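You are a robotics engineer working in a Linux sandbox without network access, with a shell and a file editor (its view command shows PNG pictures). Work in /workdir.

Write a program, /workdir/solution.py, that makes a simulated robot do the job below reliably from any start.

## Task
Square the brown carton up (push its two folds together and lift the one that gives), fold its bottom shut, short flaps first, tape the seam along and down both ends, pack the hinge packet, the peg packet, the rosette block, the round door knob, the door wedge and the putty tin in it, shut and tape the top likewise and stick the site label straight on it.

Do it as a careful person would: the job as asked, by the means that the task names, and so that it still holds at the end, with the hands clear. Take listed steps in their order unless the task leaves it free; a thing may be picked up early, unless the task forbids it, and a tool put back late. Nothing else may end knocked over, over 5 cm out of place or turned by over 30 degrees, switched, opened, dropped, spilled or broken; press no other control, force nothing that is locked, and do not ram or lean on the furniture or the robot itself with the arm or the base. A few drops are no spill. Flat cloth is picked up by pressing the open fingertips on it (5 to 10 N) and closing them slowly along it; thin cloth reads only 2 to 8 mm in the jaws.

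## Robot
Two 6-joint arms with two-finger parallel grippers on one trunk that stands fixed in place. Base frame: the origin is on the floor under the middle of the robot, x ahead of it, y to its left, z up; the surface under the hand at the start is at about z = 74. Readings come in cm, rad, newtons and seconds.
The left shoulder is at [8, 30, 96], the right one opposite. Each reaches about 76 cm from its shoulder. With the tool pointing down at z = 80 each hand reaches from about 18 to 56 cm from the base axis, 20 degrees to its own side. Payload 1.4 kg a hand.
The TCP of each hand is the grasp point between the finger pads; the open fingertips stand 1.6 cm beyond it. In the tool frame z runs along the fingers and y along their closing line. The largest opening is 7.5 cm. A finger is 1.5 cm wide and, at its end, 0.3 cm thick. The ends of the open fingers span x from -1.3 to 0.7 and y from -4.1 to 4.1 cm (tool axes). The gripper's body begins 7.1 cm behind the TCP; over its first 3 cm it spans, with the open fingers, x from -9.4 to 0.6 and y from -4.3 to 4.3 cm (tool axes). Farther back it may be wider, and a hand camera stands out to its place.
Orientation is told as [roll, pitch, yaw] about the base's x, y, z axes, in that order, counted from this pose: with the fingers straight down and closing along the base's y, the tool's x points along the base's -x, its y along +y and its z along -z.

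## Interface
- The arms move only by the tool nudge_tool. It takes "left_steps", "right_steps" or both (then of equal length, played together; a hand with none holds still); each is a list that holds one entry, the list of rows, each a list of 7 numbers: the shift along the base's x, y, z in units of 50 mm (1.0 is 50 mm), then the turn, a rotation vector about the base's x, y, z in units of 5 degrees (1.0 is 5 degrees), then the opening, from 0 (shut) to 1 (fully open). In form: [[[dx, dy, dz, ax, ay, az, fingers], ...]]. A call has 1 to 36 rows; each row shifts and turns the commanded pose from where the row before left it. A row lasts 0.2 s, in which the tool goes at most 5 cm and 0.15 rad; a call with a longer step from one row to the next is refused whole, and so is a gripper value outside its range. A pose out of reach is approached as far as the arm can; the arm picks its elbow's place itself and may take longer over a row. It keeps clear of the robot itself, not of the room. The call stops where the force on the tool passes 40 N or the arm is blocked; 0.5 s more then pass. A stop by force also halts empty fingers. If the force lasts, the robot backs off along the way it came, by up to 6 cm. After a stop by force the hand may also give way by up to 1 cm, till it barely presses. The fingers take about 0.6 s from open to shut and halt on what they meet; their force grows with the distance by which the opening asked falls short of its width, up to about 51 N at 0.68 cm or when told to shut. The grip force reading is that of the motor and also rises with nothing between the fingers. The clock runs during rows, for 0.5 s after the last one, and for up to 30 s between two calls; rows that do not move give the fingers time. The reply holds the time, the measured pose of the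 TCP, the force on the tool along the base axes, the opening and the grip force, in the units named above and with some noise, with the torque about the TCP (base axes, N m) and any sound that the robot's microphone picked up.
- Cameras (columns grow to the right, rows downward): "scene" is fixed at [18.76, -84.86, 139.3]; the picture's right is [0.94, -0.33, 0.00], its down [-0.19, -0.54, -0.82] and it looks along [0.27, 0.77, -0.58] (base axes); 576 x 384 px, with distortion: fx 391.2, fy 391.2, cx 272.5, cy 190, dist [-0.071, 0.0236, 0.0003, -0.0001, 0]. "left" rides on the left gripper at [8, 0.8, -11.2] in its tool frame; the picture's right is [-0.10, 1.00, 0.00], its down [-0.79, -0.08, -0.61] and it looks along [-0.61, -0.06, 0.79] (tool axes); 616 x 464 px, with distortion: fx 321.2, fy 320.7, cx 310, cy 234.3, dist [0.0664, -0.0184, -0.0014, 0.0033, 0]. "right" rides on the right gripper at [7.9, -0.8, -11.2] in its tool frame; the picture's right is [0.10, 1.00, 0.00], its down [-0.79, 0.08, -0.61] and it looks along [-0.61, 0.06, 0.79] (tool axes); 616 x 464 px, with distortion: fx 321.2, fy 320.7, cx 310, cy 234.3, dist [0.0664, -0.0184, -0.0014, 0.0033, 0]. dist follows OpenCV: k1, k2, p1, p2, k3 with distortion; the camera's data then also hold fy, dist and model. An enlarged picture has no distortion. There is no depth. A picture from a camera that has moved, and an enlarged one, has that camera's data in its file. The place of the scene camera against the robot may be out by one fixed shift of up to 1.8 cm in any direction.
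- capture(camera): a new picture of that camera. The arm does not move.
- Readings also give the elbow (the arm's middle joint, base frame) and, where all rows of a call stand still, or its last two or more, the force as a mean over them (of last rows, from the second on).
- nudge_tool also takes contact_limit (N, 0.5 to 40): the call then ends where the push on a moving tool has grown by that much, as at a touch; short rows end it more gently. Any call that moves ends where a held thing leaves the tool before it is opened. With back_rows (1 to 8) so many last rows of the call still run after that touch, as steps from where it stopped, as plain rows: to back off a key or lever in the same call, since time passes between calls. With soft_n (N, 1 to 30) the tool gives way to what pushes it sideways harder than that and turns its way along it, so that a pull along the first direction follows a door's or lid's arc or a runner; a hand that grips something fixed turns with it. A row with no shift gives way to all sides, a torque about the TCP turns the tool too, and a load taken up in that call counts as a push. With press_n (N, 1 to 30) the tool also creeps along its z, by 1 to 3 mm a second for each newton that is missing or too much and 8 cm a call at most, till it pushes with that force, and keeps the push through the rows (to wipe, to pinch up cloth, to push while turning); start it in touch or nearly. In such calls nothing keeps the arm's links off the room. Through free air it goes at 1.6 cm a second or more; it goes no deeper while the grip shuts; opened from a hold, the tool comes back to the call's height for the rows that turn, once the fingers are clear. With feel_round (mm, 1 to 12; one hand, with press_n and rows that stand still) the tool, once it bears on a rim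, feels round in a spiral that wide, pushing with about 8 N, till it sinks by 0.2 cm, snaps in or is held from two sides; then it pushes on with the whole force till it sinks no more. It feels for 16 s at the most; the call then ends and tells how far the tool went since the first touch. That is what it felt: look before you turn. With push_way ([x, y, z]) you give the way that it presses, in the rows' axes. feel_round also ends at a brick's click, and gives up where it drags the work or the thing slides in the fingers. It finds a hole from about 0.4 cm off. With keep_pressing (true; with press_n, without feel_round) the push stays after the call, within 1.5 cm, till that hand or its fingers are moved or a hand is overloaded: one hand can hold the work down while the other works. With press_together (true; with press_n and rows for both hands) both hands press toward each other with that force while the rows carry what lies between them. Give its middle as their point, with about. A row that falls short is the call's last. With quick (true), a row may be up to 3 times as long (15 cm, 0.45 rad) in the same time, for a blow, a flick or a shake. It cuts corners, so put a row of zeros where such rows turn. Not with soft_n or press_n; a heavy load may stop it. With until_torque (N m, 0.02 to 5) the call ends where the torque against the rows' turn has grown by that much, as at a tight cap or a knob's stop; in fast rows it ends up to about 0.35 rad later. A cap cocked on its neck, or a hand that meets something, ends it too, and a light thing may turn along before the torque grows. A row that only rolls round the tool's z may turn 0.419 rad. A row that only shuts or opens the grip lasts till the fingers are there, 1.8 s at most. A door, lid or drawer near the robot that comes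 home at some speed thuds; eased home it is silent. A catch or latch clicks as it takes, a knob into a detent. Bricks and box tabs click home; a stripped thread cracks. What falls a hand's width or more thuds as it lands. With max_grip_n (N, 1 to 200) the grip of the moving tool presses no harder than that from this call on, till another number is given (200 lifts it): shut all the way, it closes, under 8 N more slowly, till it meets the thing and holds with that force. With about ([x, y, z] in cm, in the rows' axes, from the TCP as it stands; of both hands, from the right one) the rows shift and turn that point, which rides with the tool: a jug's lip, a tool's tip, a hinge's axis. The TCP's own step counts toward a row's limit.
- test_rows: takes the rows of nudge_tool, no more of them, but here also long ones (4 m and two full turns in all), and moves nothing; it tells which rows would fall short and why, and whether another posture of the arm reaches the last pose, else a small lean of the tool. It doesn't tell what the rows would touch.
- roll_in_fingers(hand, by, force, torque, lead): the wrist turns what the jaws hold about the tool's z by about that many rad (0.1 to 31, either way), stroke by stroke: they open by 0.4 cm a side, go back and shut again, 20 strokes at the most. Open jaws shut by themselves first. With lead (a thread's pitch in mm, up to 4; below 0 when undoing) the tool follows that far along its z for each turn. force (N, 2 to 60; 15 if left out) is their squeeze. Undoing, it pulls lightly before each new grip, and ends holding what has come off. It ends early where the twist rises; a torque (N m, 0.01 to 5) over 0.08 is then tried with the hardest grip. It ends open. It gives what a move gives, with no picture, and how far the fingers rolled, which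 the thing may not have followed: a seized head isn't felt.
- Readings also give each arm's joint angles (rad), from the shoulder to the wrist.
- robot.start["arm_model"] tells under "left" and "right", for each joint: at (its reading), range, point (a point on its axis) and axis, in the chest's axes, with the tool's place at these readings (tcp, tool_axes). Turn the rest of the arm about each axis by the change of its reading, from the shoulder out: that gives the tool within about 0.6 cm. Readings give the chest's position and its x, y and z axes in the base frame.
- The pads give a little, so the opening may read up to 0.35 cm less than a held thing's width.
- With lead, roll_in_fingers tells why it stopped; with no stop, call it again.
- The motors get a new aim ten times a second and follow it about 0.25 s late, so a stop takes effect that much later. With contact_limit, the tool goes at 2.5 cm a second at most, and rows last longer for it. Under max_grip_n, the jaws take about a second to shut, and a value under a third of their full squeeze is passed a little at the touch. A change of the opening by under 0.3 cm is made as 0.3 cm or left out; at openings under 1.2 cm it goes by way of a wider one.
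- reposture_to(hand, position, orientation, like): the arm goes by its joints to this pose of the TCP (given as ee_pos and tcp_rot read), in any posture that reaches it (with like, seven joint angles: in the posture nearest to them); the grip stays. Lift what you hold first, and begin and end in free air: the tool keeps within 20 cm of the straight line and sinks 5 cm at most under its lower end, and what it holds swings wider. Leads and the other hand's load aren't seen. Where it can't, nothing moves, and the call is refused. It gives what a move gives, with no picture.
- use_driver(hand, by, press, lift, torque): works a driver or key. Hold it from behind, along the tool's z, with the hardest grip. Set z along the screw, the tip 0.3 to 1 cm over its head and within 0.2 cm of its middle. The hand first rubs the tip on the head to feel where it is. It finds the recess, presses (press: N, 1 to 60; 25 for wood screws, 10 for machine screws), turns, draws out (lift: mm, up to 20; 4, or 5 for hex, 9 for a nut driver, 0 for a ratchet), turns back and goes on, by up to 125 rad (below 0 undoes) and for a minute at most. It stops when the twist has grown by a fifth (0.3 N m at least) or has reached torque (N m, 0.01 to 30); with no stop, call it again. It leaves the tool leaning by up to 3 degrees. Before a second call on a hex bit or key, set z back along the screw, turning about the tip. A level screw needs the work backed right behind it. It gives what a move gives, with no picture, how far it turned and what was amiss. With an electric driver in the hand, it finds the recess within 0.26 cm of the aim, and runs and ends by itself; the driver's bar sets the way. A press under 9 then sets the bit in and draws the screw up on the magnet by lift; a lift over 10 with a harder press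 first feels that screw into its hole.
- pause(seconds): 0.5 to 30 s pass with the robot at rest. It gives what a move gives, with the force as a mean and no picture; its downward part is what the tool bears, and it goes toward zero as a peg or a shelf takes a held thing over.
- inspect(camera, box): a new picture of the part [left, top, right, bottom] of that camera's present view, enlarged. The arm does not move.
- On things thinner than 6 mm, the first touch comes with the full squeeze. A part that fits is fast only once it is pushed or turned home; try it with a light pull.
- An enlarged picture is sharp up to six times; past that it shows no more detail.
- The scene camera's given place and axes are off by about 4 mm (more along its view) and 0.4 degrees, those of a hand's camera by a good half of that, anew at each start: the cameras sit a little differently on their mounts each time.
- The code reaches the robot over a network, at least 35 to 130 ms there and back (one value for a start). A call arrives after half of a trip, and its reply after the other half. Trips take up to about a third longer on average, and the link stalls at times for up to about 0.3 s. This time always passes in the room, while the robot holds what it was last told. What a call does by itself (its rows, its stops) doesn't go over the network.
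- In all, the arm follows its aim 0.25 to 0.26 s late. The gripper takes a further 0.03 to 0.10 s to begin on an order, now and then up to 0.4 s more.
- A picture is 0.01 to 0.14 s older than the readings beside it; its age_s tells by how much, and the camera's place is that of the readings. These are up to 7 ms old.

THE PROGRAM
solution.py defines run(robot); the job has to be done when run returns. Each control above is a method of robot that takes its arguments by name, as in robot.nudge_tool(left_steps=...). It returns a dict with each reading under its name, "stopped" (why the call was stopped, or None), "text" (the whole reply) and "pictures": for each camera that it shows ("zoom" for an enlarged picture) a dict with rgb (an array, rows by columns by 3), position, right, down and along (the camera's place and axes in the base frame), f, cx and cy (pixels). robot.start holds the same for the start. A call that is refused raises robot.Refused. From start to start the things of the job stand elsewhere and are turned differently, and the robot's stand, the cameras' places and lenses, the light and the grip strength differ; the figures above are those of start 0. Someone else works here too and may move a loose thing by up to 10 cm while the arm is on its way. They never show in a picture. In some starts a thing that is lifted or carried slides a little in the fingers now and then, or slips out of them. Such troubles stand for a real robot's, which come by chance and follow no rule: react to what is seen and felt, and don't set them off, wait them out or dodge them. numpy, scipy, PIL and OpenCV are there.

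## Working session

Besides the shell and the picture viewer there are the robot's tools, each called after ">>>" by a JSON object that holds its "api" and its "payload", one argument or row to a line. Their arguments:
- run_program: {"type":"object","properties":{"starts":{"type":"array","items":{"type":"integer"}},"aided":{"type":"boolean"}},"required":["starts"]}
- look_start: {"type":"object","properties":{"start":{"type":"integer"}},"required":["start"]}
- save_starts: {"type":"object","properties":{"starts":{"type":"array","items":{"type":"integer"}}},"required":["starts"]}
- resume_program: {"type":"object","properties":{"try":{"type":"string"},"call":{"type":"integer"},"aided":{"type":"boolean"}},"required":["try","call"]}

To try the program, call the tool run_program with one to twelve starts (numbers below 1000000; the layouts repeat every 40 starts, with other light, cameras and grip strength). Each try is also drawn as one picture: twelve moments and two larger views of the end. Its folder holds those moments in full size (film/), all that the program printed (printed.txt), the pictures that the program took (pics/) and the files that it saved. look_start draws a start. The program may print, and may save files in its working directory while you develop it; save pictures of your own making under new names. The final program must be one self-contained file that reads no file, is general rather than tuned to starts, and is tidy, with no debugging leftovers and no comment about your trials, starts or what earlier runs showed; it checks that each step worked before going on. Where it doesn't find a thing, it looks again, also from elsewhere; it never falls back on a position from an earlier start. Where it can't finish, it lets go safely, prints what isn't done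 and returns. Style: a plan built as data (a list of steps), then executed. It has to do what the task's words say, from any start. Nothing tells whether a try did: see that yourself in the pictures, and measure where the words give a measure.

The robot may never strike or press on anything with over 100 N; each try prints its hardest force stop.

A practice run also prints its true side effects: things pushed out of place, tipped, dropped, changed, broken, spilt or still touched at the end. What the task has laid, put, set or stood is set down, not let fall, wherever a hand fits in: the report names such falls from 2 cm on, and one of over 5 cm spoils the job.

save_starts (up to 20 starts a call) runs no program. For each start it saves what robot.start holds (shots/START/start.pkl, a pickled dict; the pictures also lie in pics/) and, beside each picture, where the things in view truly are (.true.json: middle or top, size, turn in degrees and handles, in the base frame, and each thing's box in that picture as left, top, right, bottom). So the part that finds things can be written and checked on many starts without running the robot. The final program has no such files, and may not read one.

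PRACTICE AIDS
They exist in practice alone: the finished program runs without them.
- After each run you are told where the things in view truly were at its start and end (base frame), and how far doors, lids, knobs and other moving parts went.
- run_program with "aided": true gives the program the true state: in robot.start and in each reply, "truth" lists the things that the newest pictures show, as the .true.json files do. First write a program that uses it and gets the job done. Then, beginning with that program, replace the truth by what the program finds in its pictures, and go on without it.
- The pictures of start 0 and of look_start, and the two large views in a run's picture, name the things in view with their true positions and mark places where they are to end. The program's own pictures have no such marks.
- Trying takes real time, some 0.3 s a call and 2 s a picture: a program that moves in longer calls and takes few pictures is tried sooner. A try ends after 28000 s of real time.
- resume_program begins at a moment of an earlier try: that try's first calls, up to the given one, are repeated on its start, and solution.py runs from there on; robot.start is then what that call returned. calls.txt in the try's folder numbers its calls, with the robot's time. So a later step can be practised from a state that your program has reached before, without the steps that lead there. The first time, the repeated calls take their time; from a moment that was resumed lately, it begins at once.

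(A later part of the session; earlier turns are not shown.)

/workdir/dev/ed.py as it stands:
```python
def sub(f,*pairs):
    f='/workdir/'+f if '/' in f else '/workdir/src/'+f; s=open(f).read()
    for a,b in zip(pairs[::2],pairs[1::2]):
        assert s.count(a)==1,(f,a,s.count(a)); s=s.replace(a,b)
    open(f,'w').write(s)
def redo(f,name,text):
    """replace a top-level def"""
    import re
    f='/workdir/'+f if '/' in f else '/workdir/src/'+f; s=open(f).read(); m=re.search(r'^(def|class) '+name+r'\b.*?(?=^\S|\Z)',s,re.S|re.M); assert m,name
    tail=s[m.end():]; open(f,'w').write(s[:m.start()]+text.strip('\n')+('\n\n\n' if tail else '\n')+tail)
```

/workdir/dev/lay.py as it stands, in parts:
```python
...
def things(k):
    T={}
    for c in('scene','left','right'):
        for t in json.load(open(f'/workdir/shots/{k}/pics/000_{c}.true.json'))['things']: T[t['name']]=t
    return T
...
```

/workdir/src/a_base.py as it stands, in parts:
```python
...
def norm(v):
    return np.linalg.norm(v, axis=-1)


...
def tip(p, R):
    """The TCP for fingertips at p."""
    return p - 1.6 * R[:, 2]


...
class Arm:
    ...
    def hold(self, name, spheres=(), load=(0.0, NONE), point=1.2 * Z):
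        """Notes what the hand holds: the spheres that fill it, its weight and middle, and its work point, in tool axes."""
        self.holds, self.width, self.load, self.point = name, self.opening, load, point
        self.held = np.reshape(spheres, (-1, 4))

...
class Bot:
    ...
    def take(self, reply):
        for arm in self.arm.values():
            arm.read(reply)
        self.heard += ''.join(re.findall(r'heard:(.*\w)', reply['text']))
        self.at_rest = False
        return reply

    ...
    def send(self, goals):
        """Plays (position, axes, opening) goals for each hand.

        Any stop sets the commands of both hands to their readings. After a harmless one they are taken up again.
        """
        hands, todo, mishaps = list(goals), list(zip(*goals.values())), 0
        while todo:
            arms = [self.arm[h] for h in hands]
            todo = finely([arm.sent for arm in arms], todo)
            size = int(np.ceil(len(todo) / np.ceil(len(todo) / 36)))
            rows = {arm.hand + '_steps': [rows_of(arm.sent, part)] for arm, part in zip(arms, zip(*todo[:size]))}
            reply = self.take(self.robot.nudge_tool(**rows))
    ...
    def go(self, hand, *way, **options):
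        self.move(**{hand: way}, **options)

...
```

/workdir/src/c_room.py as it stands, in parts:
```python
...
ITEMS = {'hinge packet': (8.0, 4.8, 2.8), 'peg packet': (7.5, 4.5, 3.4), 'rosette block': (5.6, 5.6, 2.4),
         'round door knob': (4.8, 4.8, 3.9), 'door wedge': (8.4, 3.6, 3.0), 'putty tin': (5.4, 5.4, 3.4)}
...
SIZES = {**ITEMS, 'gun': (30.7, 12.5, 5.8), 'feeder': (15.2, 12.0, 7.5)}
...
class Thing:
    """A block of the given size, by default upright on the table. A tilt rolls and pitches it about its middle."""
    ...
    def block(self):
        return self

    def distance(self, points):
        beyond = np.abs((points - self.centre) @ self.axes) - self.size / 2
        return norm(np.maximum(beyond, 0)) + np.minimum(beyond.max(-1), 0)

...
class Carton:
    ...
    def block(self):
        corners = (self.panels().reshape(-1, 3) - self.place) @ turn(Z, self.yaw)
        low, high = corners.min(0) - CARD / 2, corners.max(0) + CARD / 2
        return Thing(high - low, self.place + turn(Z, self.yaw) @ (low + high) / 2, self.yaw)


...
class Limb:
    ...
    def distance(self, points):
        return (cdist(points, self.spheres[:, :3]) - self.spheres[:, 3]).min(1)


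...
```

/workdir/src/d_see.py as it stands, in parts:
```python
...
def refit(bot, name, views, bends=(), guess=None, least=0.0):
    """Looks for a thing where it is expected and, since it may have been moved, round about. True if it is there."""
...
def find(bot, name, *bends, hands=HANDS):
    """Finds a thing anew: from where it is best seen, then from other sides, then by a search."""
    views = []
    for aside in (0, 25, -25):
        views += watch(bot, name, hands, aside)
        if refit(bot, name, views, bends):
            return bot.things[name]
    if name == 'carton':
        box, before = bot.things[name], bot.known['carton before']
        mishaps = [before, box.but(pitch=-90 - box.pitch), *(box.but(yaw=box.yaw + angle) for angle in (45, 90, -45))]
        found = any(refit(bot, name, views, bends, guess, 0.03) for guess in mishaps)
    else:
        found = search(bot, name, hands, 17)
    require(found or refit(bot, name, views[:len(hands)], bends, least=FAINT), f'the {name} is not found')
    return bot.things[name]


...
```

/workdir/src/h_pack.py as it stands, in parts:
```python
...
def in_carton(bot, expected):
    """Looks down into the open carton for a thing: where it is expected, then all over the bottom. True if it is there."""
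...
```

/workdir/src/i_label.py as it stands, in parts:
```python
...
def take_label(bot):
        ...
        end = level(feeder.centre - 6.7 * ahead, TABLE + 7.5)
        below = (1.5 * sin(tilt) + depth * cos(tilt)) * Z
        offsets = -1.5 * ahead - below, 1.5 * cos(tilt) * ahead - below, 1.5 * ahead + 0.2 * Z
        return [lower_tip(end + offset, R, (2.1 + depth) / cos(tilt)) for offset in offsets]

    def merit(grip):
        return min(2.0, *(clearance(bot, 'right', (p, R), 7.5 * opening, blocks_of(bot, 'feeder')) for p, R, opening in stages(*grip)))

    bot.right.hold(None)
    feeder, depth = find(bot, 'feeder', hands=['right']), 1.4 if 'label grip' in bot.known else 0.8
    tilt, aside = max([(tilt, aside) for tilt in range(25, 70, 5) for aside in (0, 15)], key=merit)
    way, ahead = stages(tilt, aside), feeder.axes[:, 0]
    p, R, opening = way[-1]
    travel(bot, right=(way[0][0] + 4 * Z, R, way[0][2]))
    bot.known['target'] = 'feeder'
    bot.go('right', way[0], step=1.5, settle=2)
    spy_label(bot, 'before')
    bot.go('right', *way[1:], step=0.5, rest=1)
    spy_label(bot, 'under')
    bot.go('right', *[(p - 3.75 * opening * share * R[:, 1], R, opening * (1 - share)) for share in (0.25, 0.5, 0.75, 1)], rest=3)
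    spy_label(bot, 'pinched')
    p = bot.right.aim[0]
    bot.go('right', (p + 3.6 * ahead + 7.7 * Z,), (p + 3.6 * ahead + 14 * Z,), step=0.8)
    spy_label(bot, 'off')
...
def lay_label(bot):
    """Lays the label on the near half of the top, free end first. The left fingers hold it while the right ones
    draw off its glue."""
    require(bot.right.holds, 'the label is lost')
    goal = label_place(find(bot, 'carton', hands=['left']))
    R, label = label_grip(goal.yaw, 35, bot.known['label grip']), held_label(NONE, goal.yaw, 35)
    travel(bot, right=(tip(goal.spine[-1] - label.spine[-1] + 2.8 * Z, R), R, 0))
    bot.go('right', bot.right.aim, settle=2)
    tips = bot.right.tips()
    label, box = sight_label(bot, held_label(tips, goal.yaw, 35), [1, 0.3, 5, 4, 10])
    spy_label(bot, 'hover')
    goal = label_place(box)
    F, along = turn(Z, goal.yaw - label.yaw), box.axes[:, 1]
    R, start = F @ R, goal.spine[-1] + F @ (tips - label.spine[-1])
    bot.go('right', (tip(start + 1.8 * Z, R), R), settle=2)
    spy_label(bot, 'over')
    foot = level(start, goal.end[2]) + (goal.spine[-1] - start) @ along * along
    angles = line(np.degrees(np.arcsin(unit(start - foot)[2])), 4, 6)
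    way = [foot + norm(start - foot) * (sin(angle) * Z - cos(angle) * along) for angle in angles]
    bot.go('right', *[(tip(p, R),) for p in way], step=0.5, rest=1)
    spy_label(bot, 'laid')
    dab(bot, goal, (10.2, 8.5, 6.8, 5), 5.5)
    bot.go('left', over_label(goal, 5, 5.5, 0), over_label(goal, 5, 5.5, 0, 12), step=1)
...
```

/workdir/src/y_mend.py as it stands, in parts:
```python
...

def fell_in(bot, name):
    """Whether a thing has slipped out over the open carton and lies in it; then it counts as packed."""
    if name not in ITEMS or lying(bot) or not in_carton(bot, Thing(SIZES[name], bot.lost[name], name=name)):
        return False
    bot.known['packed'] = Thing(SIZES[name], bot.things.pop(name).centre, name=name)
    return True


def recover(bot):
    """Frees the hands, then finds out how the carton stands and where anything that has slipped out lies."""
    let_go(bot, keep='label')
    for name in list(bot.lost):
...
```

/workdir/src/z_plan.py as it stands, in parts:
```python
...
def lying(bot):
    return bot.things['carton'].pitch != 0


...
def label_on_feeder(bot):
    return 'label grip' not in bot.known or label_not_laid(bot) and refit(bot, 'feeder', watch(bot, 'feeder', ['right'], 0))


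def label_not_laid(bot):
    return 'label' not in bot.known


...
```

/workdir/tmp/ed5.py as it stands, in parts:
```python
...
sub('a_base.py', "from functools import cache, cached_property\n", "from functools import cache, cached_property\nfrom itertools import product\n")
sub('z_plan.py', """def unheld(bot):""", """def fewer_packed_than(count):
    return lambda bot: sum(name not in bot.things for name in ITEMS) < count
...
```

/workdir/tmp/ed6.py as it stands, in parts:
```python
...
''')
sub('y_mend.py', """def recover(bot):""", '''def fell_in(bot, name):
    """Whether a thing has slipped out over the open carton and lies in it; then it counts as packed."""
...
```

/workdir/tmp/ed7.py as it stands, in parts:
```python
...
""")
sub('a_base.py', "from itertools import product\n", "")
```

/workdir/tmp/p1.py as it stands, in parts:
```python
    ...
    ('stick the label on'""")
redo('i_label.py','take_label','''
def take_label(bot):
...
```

```bash
cd /workdir; grep -ah "^   label " runs/11[3-9]_start*/log.txt runs/12[0-8]_start*/log.txt runs/129_start2[456][025478]/log.txt | cut -d'|' -f1 | awk '{$1=""; print}' | sort -n | awk 'NR<=14 || NR%8==0'; cat src/d_fit.py | sed -n '/^def merit_of/,$p'
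```

```text
 0.08 [ 0.5 0.74 32.32] [0.2 0.1 0. ] 1.69 0.0
 0.09 [ 0.48 0.8 32.52] [-0.4 0.4 0. ] 2.53 0.0
 0.09 [ 0.5 0.79 32.5 ] [0.4 0.2 0. ] 0.07 0.0
 0.09 [ 0.57 0.71 32.27] [-0.3 -0.3 0. ] 1.98 0.0
 0.09 [ 0.58 0.76 32.36] [0.1 0.2 0. ] 1.45 0.0
 0.09 [ 0.67 0.64 32.41] [ 0.4 -0.2 0. ] -0.47 0.0
 0.09 [ 0.69 0.59 32.52] [-0.1 -0. 0. ] 1.04 0.0
 0.1 [ 0.5 0.88 32.57] [0.2 0.3 0. ] 2.65 0.0
 0.1 [ 0.53 0.83 32.39] [0.2 0.1 0. ] -0.13 0.0
 0.1 [ 0.58 0.83 32.44] [ 0.1 -0. 0. ] -0.04 0.0
 0.1 [ 0.61 0.78 32.42] [0. 0.1 0. ] -0.68 0.0
 0.1 [ 0.62 0.74 32.26] [ 0.1 -0.3 0. ] 0.17 0.0
 0.1 [ 0.62 0.76 32.29] [-0. -0. 0.] 0.42 0.0
 0.1 [ 0.63 0.8 32.57] [0.4 0.4 0. ] 1.29 0.0
 0.1 [ 0.65 0.73 32.39] [0.4 0.2 0. ] 1.18 0.0
 0.1 [ 0.75 0.64 32.52] [0.1 0.1 0. ] -0.37 0.0
 0.11 [ 0.59 0.88 32.45] [0.3 0.3 0. ] 1.06 0.0
 0.11 [ 0.72 0.78 32.43] [0. 0.2 0. ] 0.18 0.0
 0.11 [ 0.79 0.75 34.19] [ 0.1 1.1 -0.5] -0.67 -2.08
 0.12 [ 0.71 0.9 32.3 ] [0.2 0. 0. ] 0.43 0.0
 0.12 [ 0.75 0.86 32.51] [-0.2 0.4 0. ] 2.09 -2.43
 0.12 [ 0.78 0.78 32.33] [0.1 0.1 0. ] -0.14 0.0
 0.12 [ 0.8 0.77 32.75] [-0.8 0.5 0.1] -2.96 -3.48
 0.12 [ 0.81 0.8 32.3 ] [ 0.2 -0. 0. ] 1.24 0.0
 0.12 [ 0.84 0.77 32.43] [0.1 0. 0. ] -0.07 0.0
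 0.13 [ 0.81 0.85 33.04] [ 0.1 0.5 -0.2] 0.68 -1.0
def merit_of(edges, paint, length, dull):
    """Above 0 where a long enough outline shows as edges and the faces show in their paint."""
    return min(edges - 0.22, (paint - dull) / 2, (length - 8) / 40, 0.06) + 0.1 * (edges + paint - 1)


def fit(thing, views, spread, others=(), paint=1.0):
    """Shifts, turns and bends a thing, by about the given spreads, till it best suits the pictures; returns it with its merit."""
    probe, chance, spread = Probe(thing), np.random.default_rng(1), np.r_[spread, np.zeros(8 - len(spread))]
    free, others = np.flatnonzero(spread), [other.shape()[0] for other in others]
    dull = 0.3 if isinstance(thing, Carton) and thing.skew > -80 else 0.45
    crowd = chance.normal(size=(2000, 8)) * spread * chance.choice([0.2, 0.5, 1], (2000, 1))
    best = crowd[0] = np.zeros(8)
    for blur in np.geomspace(np.clip(spread[0] / 3, 0.6, 1.6), 0.1, 13):
        now, change = thing.varied(best), crowd - best
        base = probe.points(now)
        terms, ways, unit_ = [np.ones(len(crowd))], [base], np.zeros(8)
        for k in free:
            if k < 2:
                terms, ways, unit_[k] = terms + [change[:, k]], ways + [0 * base + np.eye(3)[k]], 1
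            else:
                half, whole = (probe.points(now.varied(np.eye(8)[k] * angle)) - base for angle in (20, 40))
                sine, bow = np.tensordot(np.linalg.inv([[sin(a), 1 - cos(a)] for a in (20, 40)]), [half, whole], 1)
                terms, ways = terms + [sin(change[:, k]), 1 - cos(change[:, k])], ways + [sine, bow]
                unit_[k] = 90 / max(norm(sine).max(), 2.0)
        points = np.tensordot(np.float32(terms).T, np.float32(ways), 1)
        edges, faces, totals = np.zeros((len(crowd), 2)), np.zeros(len(crowd)), np.full(3, 1e-6)
        for view in views:
            on_edges, on_faces, outline = probe.weights(now, view, others)
            strokes, spots = np.flatnonzero(on_edges), np.flatnonzero(on_faces * paint)
            if len(strokes):
                met, suited = probe.test(view, points, blur, strokes, spots)
                weights = np.column_stack([on_edges, on_edges * outline])[strokes]
                edges, faces, totals = edges + met @ weights, faces + suited @ on_faces[spots], totals + [*weights.sum(0), on_faces.sum()]
        score = edges[:, 0] / totals[0] + paint * faces / totals[2] - 0.004 * ((crowd[:, free] / spread[free]) ** 2).sum(1)
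        order = np.argsort(-score)
        best, merit = crowd[order[0]], merit_of(edges[order[0], 1] / totals[1], (1 + faces[order[0]] / totals[2]) / 2, totals[1], dull)
        steps = chance.normal(size=(300, 8)) * (chance.random((300, 8)) < 0.55) * unit_ * blur * chance.choice([0.3, 0.8, 2], (300, 1))
        steps[:, 4:] += chance.normal(size=(300, 4)) * spread[4:] * (chance.random((300, 4)) < 0.08)
        crowd = np.vstack([crowd[order[:10]], crowd[order[np.int32(chance.exponential(40 * blur, 300)) % 300]] + steps])
    return thing.varied(best), merit
```

```bash
cd /workdir; cat src/h_pack.py
```

```text
# ---------------------------------------------------------------- packing

# Where each thing goes, across and along the carton, what it lies on, and how far it is slid along to get there.
# The short flaps must be able to dip in.
SLOTS = {'hinge packet': (-3.1, 1.0, None, 0), 'peg packet': (3.1, 0, None, 1.7),
         'rosette block': (-2.9, -7.5, None, 0), 'door wedge': (3.3, -7.9, None, 1.7),
         'round door knob': (3.1, 0, 'peg packet', 0), 'putty tin': (-3.1, 0, 'hinge packet', 0)}
BOTTOM_LAYER = [name for name, slot in SLOTS.items() if not slot[2]]
AFTER = {'peg packet': ['door wedge'], 'round door knob': BOTTOM_LAYER, 'putty tin': BOTTOM_LAYER}
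CLAMPS = [(lean, side) for lean in sorted(range(-50, 51, 10), key=abs) for side in (1, -1)]
SLANT = 32


def holding(thing, grip, up=0.0, twist=0.0):
    """The tool pose for a grip (turn against the thing, lean, how far short of its middle) on a thing."""
    yaw, lean, short = grip
    F = turn(Z, thing.yaw + yaw + twist)
    R = F @ rpy(0, -lean)
    pads = level(thing.centre, thing.foot + up + max(0.5, lean / 10 - 4.5) + cos(lean) + 0.7 * sin(lean)) - short * F @ X
    return pads - 0.6 * R[:, 2], R


def hovering(thing, grip, twist):
    """Over a grip, and so far back that the camera has the thing in view."""
    yaw, lean, short = grip
    return holding(thing, (yaw, lean, short + max(0, lean - 25) / 6), 6, twist)


def grips(thing):
    """All grips across a thing, those nearest to its middle first."""
    period, spare = min(TURNS[thing.name], 180) or 15, (thing.size[0] / 2 - 1.3) * bool(TURNS[thing.name])
    found = []
    for yaw in range(0, 360, period):
        heavy = 1.4 * cos(yaw) * (thing.name == 'door wedge')
        found += [(abs(short - heavy) + abs(lean - 20) / 15, (yaw, lean, short)) for lean in range(0, 56, 5)
                  for short in np.arange(-4, 5) * 0.65 if abs(short) <= spare and abs(short - heavy) < 2.7]
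    return [grip for _, grip in sorted(found)]


def free_grip(bot, thing, grip, twist=0.0, spare=0.5):
    """Whether the open hand can come down on a thing, with room to spare."""
    blocks = blocks_of(bot, thing.name)
    poses = [holding(thing, grip, 0, twist), holding(thing, grip, 6, twist), hovering(thing, grip, twist)]
    beyond = [(p + 2.5 * spare * unit(p - vec(6, 30, 96)), R) for p, R in poses]
    return not thing.fallen and reach('left', poses + beyond) > spare / 8 and all(
        clearance(bot, 'left', pose, 7.5, blocks) > spare for pose in poses)


def way_in(box, name, grip):
    """The poses by which the hand lowers a thing into its slot, leaning a little away from the nearer wall."""
    across, along, under, slide = SLOTS[name]
    foot = TABLE + 2 * CARD + (ITEMS[under][2] if under else 0)
    slot = Thing(ITEMS[name], box.place + box.axes @ vec(across, along, 0), box.yaw - 90 - grip[0], foot, name)
    p, R = holding(slot, grip)
    rise, tilt, way = TABLE + 21 - foot, -9 if across > 0 else 6, []
    for up in (*line(rise, 2.8, 7), *[0.6] * bool(slide), 0):
        inward, tilted = (np.interp(up, [2, 9, rise], values) for values in ([0, across - 1.5, across - 1], [tilt, -10, -22]))
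        way.append((p + box.axes @ vec(-inward, slide * bool(up), up), turn(box.axes[:, 1], tilted) @ R))
    return way, slot


def walls_of(box):
    u, v = line(0, 1, 24)[:, None, None], line(0, 1, 11)[:, None]
    return balls(np.vstack([(a + (b - a) * u + (d - a) * v).reshape(-1, 3) for a, b, _, d in box.panels()[:8]]), CARD / 2)


def packing_grips(box, thing):
    """The grips with which the hand fits into the open carton, down to the thing's slot."""
    walls = walls_of(box)

    @cache
    def room_for(lean, short):
        way = way_in(box, thing.name, (0, lean, short))[0]
        hands = [body('left', joints('left', *pose)[0], thing.size[1] + 0.9) for pose in way]
        return min(20 * reach('left', way), *(gap(hand, walls) for hand in hands)) if hands[-1][36, 1] < box.place[1] + LONG else -9

    enough = min(0.45, max(room_for(*grip[1:]) for grip in grips(thing)) - 0.2)
    return [grip for grip in grips(thing) if room_for(*grip[1:]) > enough]


def lift(bot, thing, p, R, gripped):
    """Lifts a thing that the left hand has gripped in a given pose; otherwise it will have to be looked for."""
    if not gripped:
        bot.lost[thing.name] = thing.centre
        bot.misgrips += [(thing.name, thing.fallen)] * (bot.left.opening > 1)
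        raise Trouble(f'the {thing.name} is not rightly in the fingers')
    ends = [(thing.centre + thing.axes @ X * end * (thing.size[0] - thing.size[1]) / 2 - p) @ R for end in (-1, 1)]
    bot.left.hold(thing.name, balls(ends, thing.size[1] / 2))
    bot.known['taken'] = thing, p, R
    del bot.things[thing.name]
    bot.go('left', (p + 6 * Z, R), step=2)


def take(bot, name, grip, twist=0.0):
    """Grips a thing with the left hand and lifts it."""
    def plan():
        thing = bot.things[name]
        require(free_grip(bot, thing, grip, twist, 0.05), f'the {name} cannot be taken as it lies now', Shifted)
        return dict(left=(*hovering(thing, grip, twist), 1)), thing

    _, thing = approach(bot, name, plan)
    bot.known['target'] = name
    bot.limit_grip('left', GENTLE_GRIP)
    bot.go('left', holding(thing, grip, 6, twist), holding(thing, grip, 3, twist), settle=2)
    bot.go('left', holding(thing, grip, 0, twist), step=1, settle=1)
    low = bot.left.aim[0]
    bot.feel_down('left')
    sunk = bot.left.pose()[0][2] - low[2]
    note('sunk', sunk)
    require(sunk < 0.7, f'the fingers have come down on the {name}')
    bot.go('left', (low + (sunk + 0.3) * Z, None, None, NONE), (None, None, 0), rest=4)
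    show(bot, 'low', ['left'])
    spy_item(bot, name, 'shut', thing)
    lift(bot, thing.varied([0, 0, twist]), *holding(thing, grip, 0, twist), -0.5 < bot.left.opening - thing.size[1] < 0.45)


def release(bot):
    bot.feel_down('left')
    bot.left.hold(None)
    bot.go('left', (None, None, min(1, (bot.left.opening + 1.05) / 7.5), NONE), rest=3)


def set_down(bot, thing, p, R, back=NONE):
    """Lowers the left hand to a pose in which it lets go of a thing; it draws back as told, then rises."""
    travel(bot, left=(p + 6 * Z, R, 0))
    bot.go('left', (p + 2 * Z,), settle=2)
    bot.go('left', (p,), step=0.6)
    spy_item(bot, thing.name, 'down', thing)
    release(bot)
    bot.things[thing.name] = thing
    bot.go('left', *[(q,) for q in line(p, p + back, int(norm(back)) + 1)[1:]], (p + back + 6 * Z,))


def free_places(bot, thing, farthest, angles):
    """Where a thing might be set down, each place with bearings for the hand: the nearest of the roomy ones first."""
    (front, _, left), blocks = bot.known['edges'], blocks_of(bot, thing.name) + work_room(bot)
    places = [(vec(6, 30, thing.centre[2]) + turn(Z, bearing) @ X * radius, bearing)
              for radius in range(24, farthest + 1, 2) for bearing in range(-10, 61, 5)]
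    places = [(p, bearing) for p, bearing in places if p[0] > front + 5 and p[1] < left - 7 and norm(p - thing.centre) > 2]
    places.sort(key=lambda place: norm(place[0] - thing.centre) - 10 * min(7.5, room(balls([place[0]], 0), blocks)))
    return [(p, bearing + angle) for p, bearing in places for angle in angles]


def set_by(bot, name, grip, twist):
    """Moves a thing to the nearest place that is out of the way and from which it can be packed."""
    thing, box = bot.things[name], Carton(bot.known['work place'], 0, lower=[90] * 4) if lying(bot) else bot.things['carton']
    wanted = packing_grips(box, thing)
    for p, bearing in free_places(bot, thing, 48, (0, 30, -30)):
        place = Thing(thing.size, p, bearing - grip[0], name=name)
        if free_grip(bot, place, grip, spare=1.0) and any(free_grip(bot, place, later, spare=1.1) for later in wanted[:12]):
            note('set by', name, grip, twist, place.centre, place.yaw)
            take(bot, name, grip, twist)
            return set_down(bot, place, *holding(place, grip))
    raise Trouble(f'there is no room to set the {name} by')


def clamping(thing, lean, side):
    """The tool pose for a grip on the top and bottom of a thing that lies on its side."""
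    axis = thing.axes[:, 2]
    R = frame(turn(axis, lean) @ np.cross(axis, np.cross(axis, Z)), side * axis)
    return thing.centre - 1.4 * thing.axes[:, 0] * (thing.name == 'door wedge') - 1.2 * R[:, 2], R


def free_clamp(bot, thing, grip, spare):
    p, R = clamping(thing, *grip)
    poses, blocks = [(p, R), (p + 6 * Z, R), (p - 7 * R[:, 2], R)], blocks_of(bot, thing.name) + [TABLE_TOP]
    return reach('left', poses) > spare / 8 and all(clearance(bot, 'left', pose, 7.5, blocks) > spare for pose in poses)


def tipping(bot, thing, grip):
    """A pose in which the hand, one finger under the other, holds a clamped thing nearly upright; and the way out from under it."""
    (p, R), blocks = clamping(thing, *grip), blocks_of(bot, thing.name)
    corners = (thing.shape()[0] - p) @ R
    for place, bearing in free_places(bot, thing, 54, grip[1] * vec(10, 35, 60)):
        ahead = turn(Z, bearing) @ X
        F = frame(ahead * cos(SLANT) - Z * sin(SLANT), grip[1] * (ahead * sin(SLANT) + Z * cos(SLANT)))
        low, back = level(place, TABLE - (corners @ F[2]).min()), 0.8 * Z - 5 * ahead
        poses = [(low + shift, F) for shift in (NONE, 6 * Z, back, back + 6 * Z)]
        if room(balls([place], 5), blocks) > 0 and all(clearance(bot, 'left', pose, 5, blocks, 0.1) > 1 for pose in poses):
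            return low, F, back
    raise Trouble(f'there is no room to turn the {thing.name} up')


def turn_up(bot, name, grip):
    """Takes a thing that has fallen over and sets it down so nearly upright that it tips back onto its bottom."""
    def plan():
        thing = bot.things[name]
        require(thing.fallen and free_clamp(bot, thing, grip, 0.05), f'the {name} cannot be taken as it lies now', Shifted)
        p, R = clamping(thing, *grip)
        return dict(left=(p - 7 * R[:, 2], R, 1)), thing, p, R

    _, thing, p, R = approach(bot, name, plan)
    low, F, back = tipping(bot, thing, grip)
    bot.known['target'] = name; note('turn up', name, grip, thing.centre, thing.yaw, thing.tilt, '->', low)
    bot.limit_grip('left', GENTLE_GRIP)
    bot.go('left', (p - 4 * R[:, 2], R), settle=2)
    bot.go('left', (p,), step=1, settle=1)
    bot.go('left', (None, None, 0), rest=4)
    spy_item(bot, name, 'clamped', thing); show(bot, 'clamped', ['left'])
    lift(bot, thing, p, R, 1.2 < bot.left.opening < thing.size[2] + 0.25)
    set_down(bot, Thing(thing.size, low, name=name), low, F, back)
    require(make_out(bot, name) or search(bot, name, ['left'], 30), f'the {name} is not found')


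def work_room(bot):
    """The blocks in which the middle of a thing would be in the way of the work on the carton."""
    blocks = [Thing((34, 40, 20), bot.known['work place'])]
    if still_flat(bot):
        blocks += [Thing((30, 44, 20), flat.place, flat.yaw) for flat in track_of(bot)] + [Thing((30, 51, 20), bot.known['squaring place'])]
    return blocks


def put_in(bot, name, grip):
    """Takes a thing and sets it down in its slot."""
    def plan():
        way = way_in(bot.things['carton'], name, grip)[0]
        return dict(left=(*way[0], 0), right=(*bot.right.aim, 1)), way

    note('put in', name, grip)
    take(bot, name, grip)
    _, way = approach(bot, 'carton', plan, refine=False)
    bot.go('left', *way[:7], step=2, settle=2)
    spy_item(bot, name, 'above', way_in(bot.things['carton'], name, grip)[1])
    bot.go('left', *way[7:], step=0.6)
    spy_item(bot, name, 'down', way_in(bot.things['carton'], name, grip)[1]); show(bot, 'down', ['left'])
    release(bot)
    bot.go('left', (way[-1][0] + 2.5 * Z,), *way[5::-1], step=2)
    spy_item(bot, name, 'in', way_in(bot.things['carton'], name, grip)[1]); spy(bot, 'in')
    bot.known['packed'] = way_in(bot.things['carton'], name, grip)[1]


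def in_carton(bot, expected):
    """Looks down into the open carton for a thing: where it is expected, then all over the bottom. True if it is there."""
    box, views = bot.things['carton'], []
    for aside in (0, 25, -25):
        views += watch(bot, 'carton', ['left'], aside, 10, 32)
        thing, merit = fit(expected, views, [1.5, 1.5, 8], [box])
        note('   inside', expected.name, merit, merit.parts, thing.centre - expected.centre); spy_view(views[-1], thing)
        if merit > 0:
            break
    else:
        thing, merit = Survey(views, True).seek(expected.name, [], bot.known['edges'], box.place, LONG)
        note('   anywhere', expected.name, merit, thing.centre - box.place, thing.tilt); spy_view(views[-1], thing)
    return merit > 0 and box.block().distance(thing.centre) < 0


def check_packed(bot):
    thing = bot.known['packed']
    require(in_carton(bot, thing), f'the {thing.name} is not seen in the carton', Doubt)


def any_grip(bot, thing, spare):
    """A grip and a twist against it with which the thing can be taken at all, if there is one."""
    options = ((grip, twist) for twist in (0, 15, -15, 25, -25) for grip in grips(thing))
    return next((option for option in options if free_grip(bot, thing, *option, spare)), None)


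def hook(thing, aside, lean):
    """The pose with the fingertips hooked over a thing's far top edge, and the way in which they draw it."""
    out, wedge = turn(Z, heading(thing.centre - vec(6, 30, 0)) + aside) @ X, thing.name == 'door wedge'
    ray = thing.centre - 1.8 * wedge * thing.axes[:, 0] + line(NONE, 7 * out, 71)
    edge = ray[thing.distance(ray) < 0][-1]
    height = np.interp((edge - thing.centre) @ thing.axes[:, 0], [-4.2, 4.2], [3.4, 0.3]) if wedge else thing.size[2]
    R = rpy(0, -lean, heading(out))
    return tip(level(edge + 1.5 * out, TABLE + max(1, height - (63 - lean) / 20)), R), R, -out


def drag(bot, name):
    """Draws a thing that is too far off for a grip toward the arm."""
    def merit(option):
        p, R, way = option
        blocks, track = blocks_of(bot, name), line(NONE, 8 * way, 5)
        free = [clearance(bot, 'left', (p + shift, R), 2.3, blocks, -1) + 1 for shift in track]
        free.append(room(balls(bot.things[name].centre + track[1:], 4), blocks) + 1)
        return 10 * min(0.15, reach('left', [(p - 0.8 * way, R)])) + 0.3 * min(2, *free)

    def plan():
        p, R, way = max((hook(bot.things[name], aside, lean) for aside in (0, 12, -12, 25, -25) for lean in range(40, 61, 4)), key=merit)
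        require(reach('left', [(p, R)]) > -0.1, f'the {name} lies out of reach')
        return dict(left=(p + 7 * way + 5 * Z, R, 1)), p, way

    _, p, way = approach(bot, name, plan)
    bot.known['target'] = name
    bot.go('left', (p + 3 * way + 5 * Z, None, 0.3), (p + 2 * Z,), step=1.5, settle=1)
    show(bot, 'over', ['left'])
    bot.go('left', (p,), (p, None, None, 2 * way - 3 * Z), (p + 8 * way,), step=0.4, rest=1)
    show(bot, 'drawn', ['left'])
    bot.go('left', (None, None, None, NONE), (p + 8 * way + 5 * Z,), step=1.5)
    bot.things[name] = bot.things[name].varied([*8 * way[:2], 0])
    find(bot, name, hands=['left'])


def bring_nearer(bot, things):
    """Makes one of the things easier to take: sets it by or turns it up, or drags the nearest one where none can be gripped."""
    for spare in (0.5, 0.2):
        for thing in things:
            clamps = [grip for grip in CLAMPS if thing.fallen and free_clamp(bot, thing, grip, spare)]
            if clamps:
                return turn_up(bot, thing.name, clamps[0])
            grip = any_grip(bot, thing, spare)
            if grip:
                return set_by(bot, thing.name, *grip)
    drag(bot, things[0].name)


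def clear_work_place(bot):
    """Sets by what lies where the carton is to be made up."""
    for name in [*ITEMS] * 4:
        if room(balls([bot.things[name].centre], 0), work_room(bot)) < 0:
            with suppress(Shifted):
                bring_nearer(bot, [bot.things[name]])


def pack_one(bot):
    """Packs the nearest thing whose turn it is. Where none can be taken as it lies, one is first brought nearer."""
    find(bot, 'carton')
    for _ in range(8):
        waiting = [bot.things[name] for name in ITEMS if name in bot.things]
        due = [thing for thing in waiting if not any(name in bot.things for name in AFTER.get(thing.name, ()))]
        due.sort(key=lambda thing: norm(thing.centre - vec(6, 30, TABLE)))
        with suppress(Shifted):
            for thing in due:
                for grip in packing_grips(bot.things['carton'], thing):
                    if free_grip(bot, thing, grip):
                        return put_in(bot, thing.name, grip)
            bring_nearer(bot, due)
    raise Trouble('the things cannot be brought within reach')
```

```bash
cd /workdir; python3 - <<'E'
import sys; sys.path.insert(0,'dev')
from ed import *
sub('a_base.py', """                for arm in self.arm.values():
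                    arm.sent = arm.read_at
""", """                for arm in self.arm.values():
                    arm.sent, arm.astray = arm.read_at, True
""", "Any stop sets the commands of both hands to their readings.", "Any stop sets the commands of both hands to about their readings.")
sub('i_label.py', "bot.go('right', way[0], step=1.5, settle=2)", "bot.go('right', way[0], step=1.5, settle=5)",
"    bot.right.hold(None)\n    feeder, depth", "    bot.right.hold(None)\n    bot.known.pop('label', None)\n    feeder, depth",
"        if merit > 0:\n            return label", "        if merit > 0.025 * norm(label.end - expected.end):\n            return label",
"bot.go('right', bot.right.aim, settle=2)", "bot.go('right', bot.right.aim, settle=4)",
"bot.go('right', (tip(start + 1.8 * Z, R), R), settle=2)", "bot.go('right', (tip(start + 1.8 * Z, R), R), settle=4)")
sub('z_plan.py', "or label_not_laid(bot) and refit(", "or refit(")
redo('y_mend.py', 'fell_in', '''def fell_in(bot, name):
    """Whether a thing has slipped out right over the open carton, or is seen in it; then it counts as packed."""
    if name not in ITEMS or lying(bot):
        return False
    thing = Thing(SIZES[name], bot.lost[name], name=name)
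    if bot.things['carton'].block().distance(thing.centre) > 0 and not in_carton(bot, thing):
        return False
    bot.known['packed'] = thing
    del bot.things[name]
    return True
''')
E
cat dev/ed.py; grep -an "FAILED\|!!\|^== \|sunk" runs/129_start260/log.txt | grep -av "heard: rip" | cut -c1-200 | head -90
```

```text
def sub(f,*pairs):
    f='/workdir/'+f if '/' in f else '/workdir/src/'+f; s=open(f).read()
    for a,b in zip(pairs[::2],pairs[1::2]):
        assert s.count(a)==1,(f,a,s.count(a)); s=s.replace(a,b)
    open(f,'w').write(s)
def redo(f,name,text):
    """replace a top-level def"""
    import re
    f='/workdir/'+f if '/' in f else '/workdir/src/'+f; s=open(f).read(); m=re.search(r'^(def|class) '+name+r'\b.*?(?=^\S|\Z)',s,re.S|re.M); assert m,name
    tail=s[m.end():]; open(f,'w').write(s[:m.start()]+text.strip('\n')+('\n\n\n' if tail else '\n')+tail)
2:== 0 calibrate t=84.9 call=46 cpu=9 mb=308
5:== 1 take_stock t=84.9 call=46 cpu=43 mb=385
12:== 2 park_gun t=146.8 call=64 cpu=3 mb=417
15:sunk -0.89
19:== 3 clear_work_place t=183.3 call=88 cpu=1 mb=417
33:== 4 bring_carton t=218.3 call=104 cpu=5 mb=472
43:== 5 square_up t=269.7 call=130 cpu=4 mb=472
50:== 6 stand_up t=299.8 call=143 cpu=2 mb=472
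55:== 7 true_up t=327.0 call=157 cpu=2 mb=472
58:== 8 fold_short_flaps t=347.8 call=165 cpu=2 mb=472
68:== 9 fold_long_flaps t=380.3 call=181 cpu=1 mb=472
72:== 12 fetch_gun t=402.9 call=194 cpu=1 mb=472
91:== 13 lay_tape t=444.8 call=210 cpu=0 mb=472
94:   !! t=450 heard: snap || 
96:== 14 cut_tape t=453.7 call=215 cpu=0 mb=472
99:== 15 lay_gun_by t=467.6 call=221 cpu=0 mb=472
105:== 16 check_strip t=477.8 call=223 cpu=2 mb=472
106:== 17 swap_ends t=477.8 call=223 cpu=0 mb=472
111:== 19 set_straight t=515.7 call=239 cpu=5 mb=472
112:== 20 hold_down t=522.8 call=243 cpu=0 mb=472
117:== 21 fetch_gun t=556.9 call=259 cpu=2 mb=472
166:FAILED in 22 lay_tape t=632 call=300 Trouble('the tape does not stick')  | lay_tape:1898
172:== -1 recover t=664.6 call=314 cpu=2 mb=472
173:== 19 set_straight t=664.6 call=314 cpu=0 mb=472
174:== 20 hold_down t=671.2 call=318 cpu=0 mb=472
179:== 21 fetch_gun t=706.2 call=334 cpu=2 mb=472
198:== 22 lay_tape t=747.8 call=350 cpu=0 mb=472
200:   !! t=751 heard: snap || 
202:== 23 cut_tape t=755.2 call=354 cpu=0 mb=472
205:== 24 lay_gun_by t=769.2 call=360 cpu=0 mb=472
211:== 25 check_strip t=782.5 call=363 cpu=2 mb=472
217:== 26 lay_over t=817.1 call=378 cpu=3 mb=472
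224:== 27 stand_up t=846.6 call=391 cpu=2 mb=472
228:sunk -0.67
237:== 28 pack_one t=902.3 call=424 cpu=5 mb=472
239:== 29 check_packed t=907.2 call=426 cpu=0 mb=472
243:sunk -0.66
252:== 30 pack_one t=963.4 call=457 cpu=5 mb=472
254:== 31 check_packed t=968.7 call=459 cpu=0 mb=472
258:sunk 0.73
259:FAILED in 32 pack_one t=992 call=475 Trouble('the fingers have come down on the door wedge')  | require:38 < take:2059 < put_in:2169 < pack_one:2274
263:== -1 recover t=1009.0 call=483 cpu=2 mb=472
267:sunk 2.56
268:FAILED in 32 pack_one t=1032 call=500 Trouble('the fingers have come down on the door wedge')  | require:38 < take:2059 < put_in:2169 < pack_one:2274
272:== -1 recover t=1048.8 call=508 cpu=2 mb=472
276:sunk -0.96
285:== 32 pack_one t=1104.1 call=540 cpu=5 mb=472
287:== 33 check_packed t=1109.6 call=542 cpu=0 mb=472
291:sunk -0.75
300:== 34 pack_one t=1163.0 call=572 cpu=5 mb=472
302:== 35 check_packed t=1168.3 call=574 cpu=0 mb=472
306:sunk -0.6
311:   !! t=1207 heard: thud || 
312:FAILED in 36 pack_one t=1207 call=597 Trouble('the round door knob has slipped from the fingers')  | lose:323 < approach:2792 < put_in:2170 < pack_one:2274
323:FAILED in -1 recover t=1425 call=702 Trouble('the round door knob is not found')  | require:38 < recover:2466
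334:FAILED in -1 recover t=1653 call=807 Trouble('the round door knob is not found')  | require:38 < recover:2466
343:FAILED in -1 recover t=1861 call=903 Trouble('the round door knob is not found')  | require:38 < recover:2466
```

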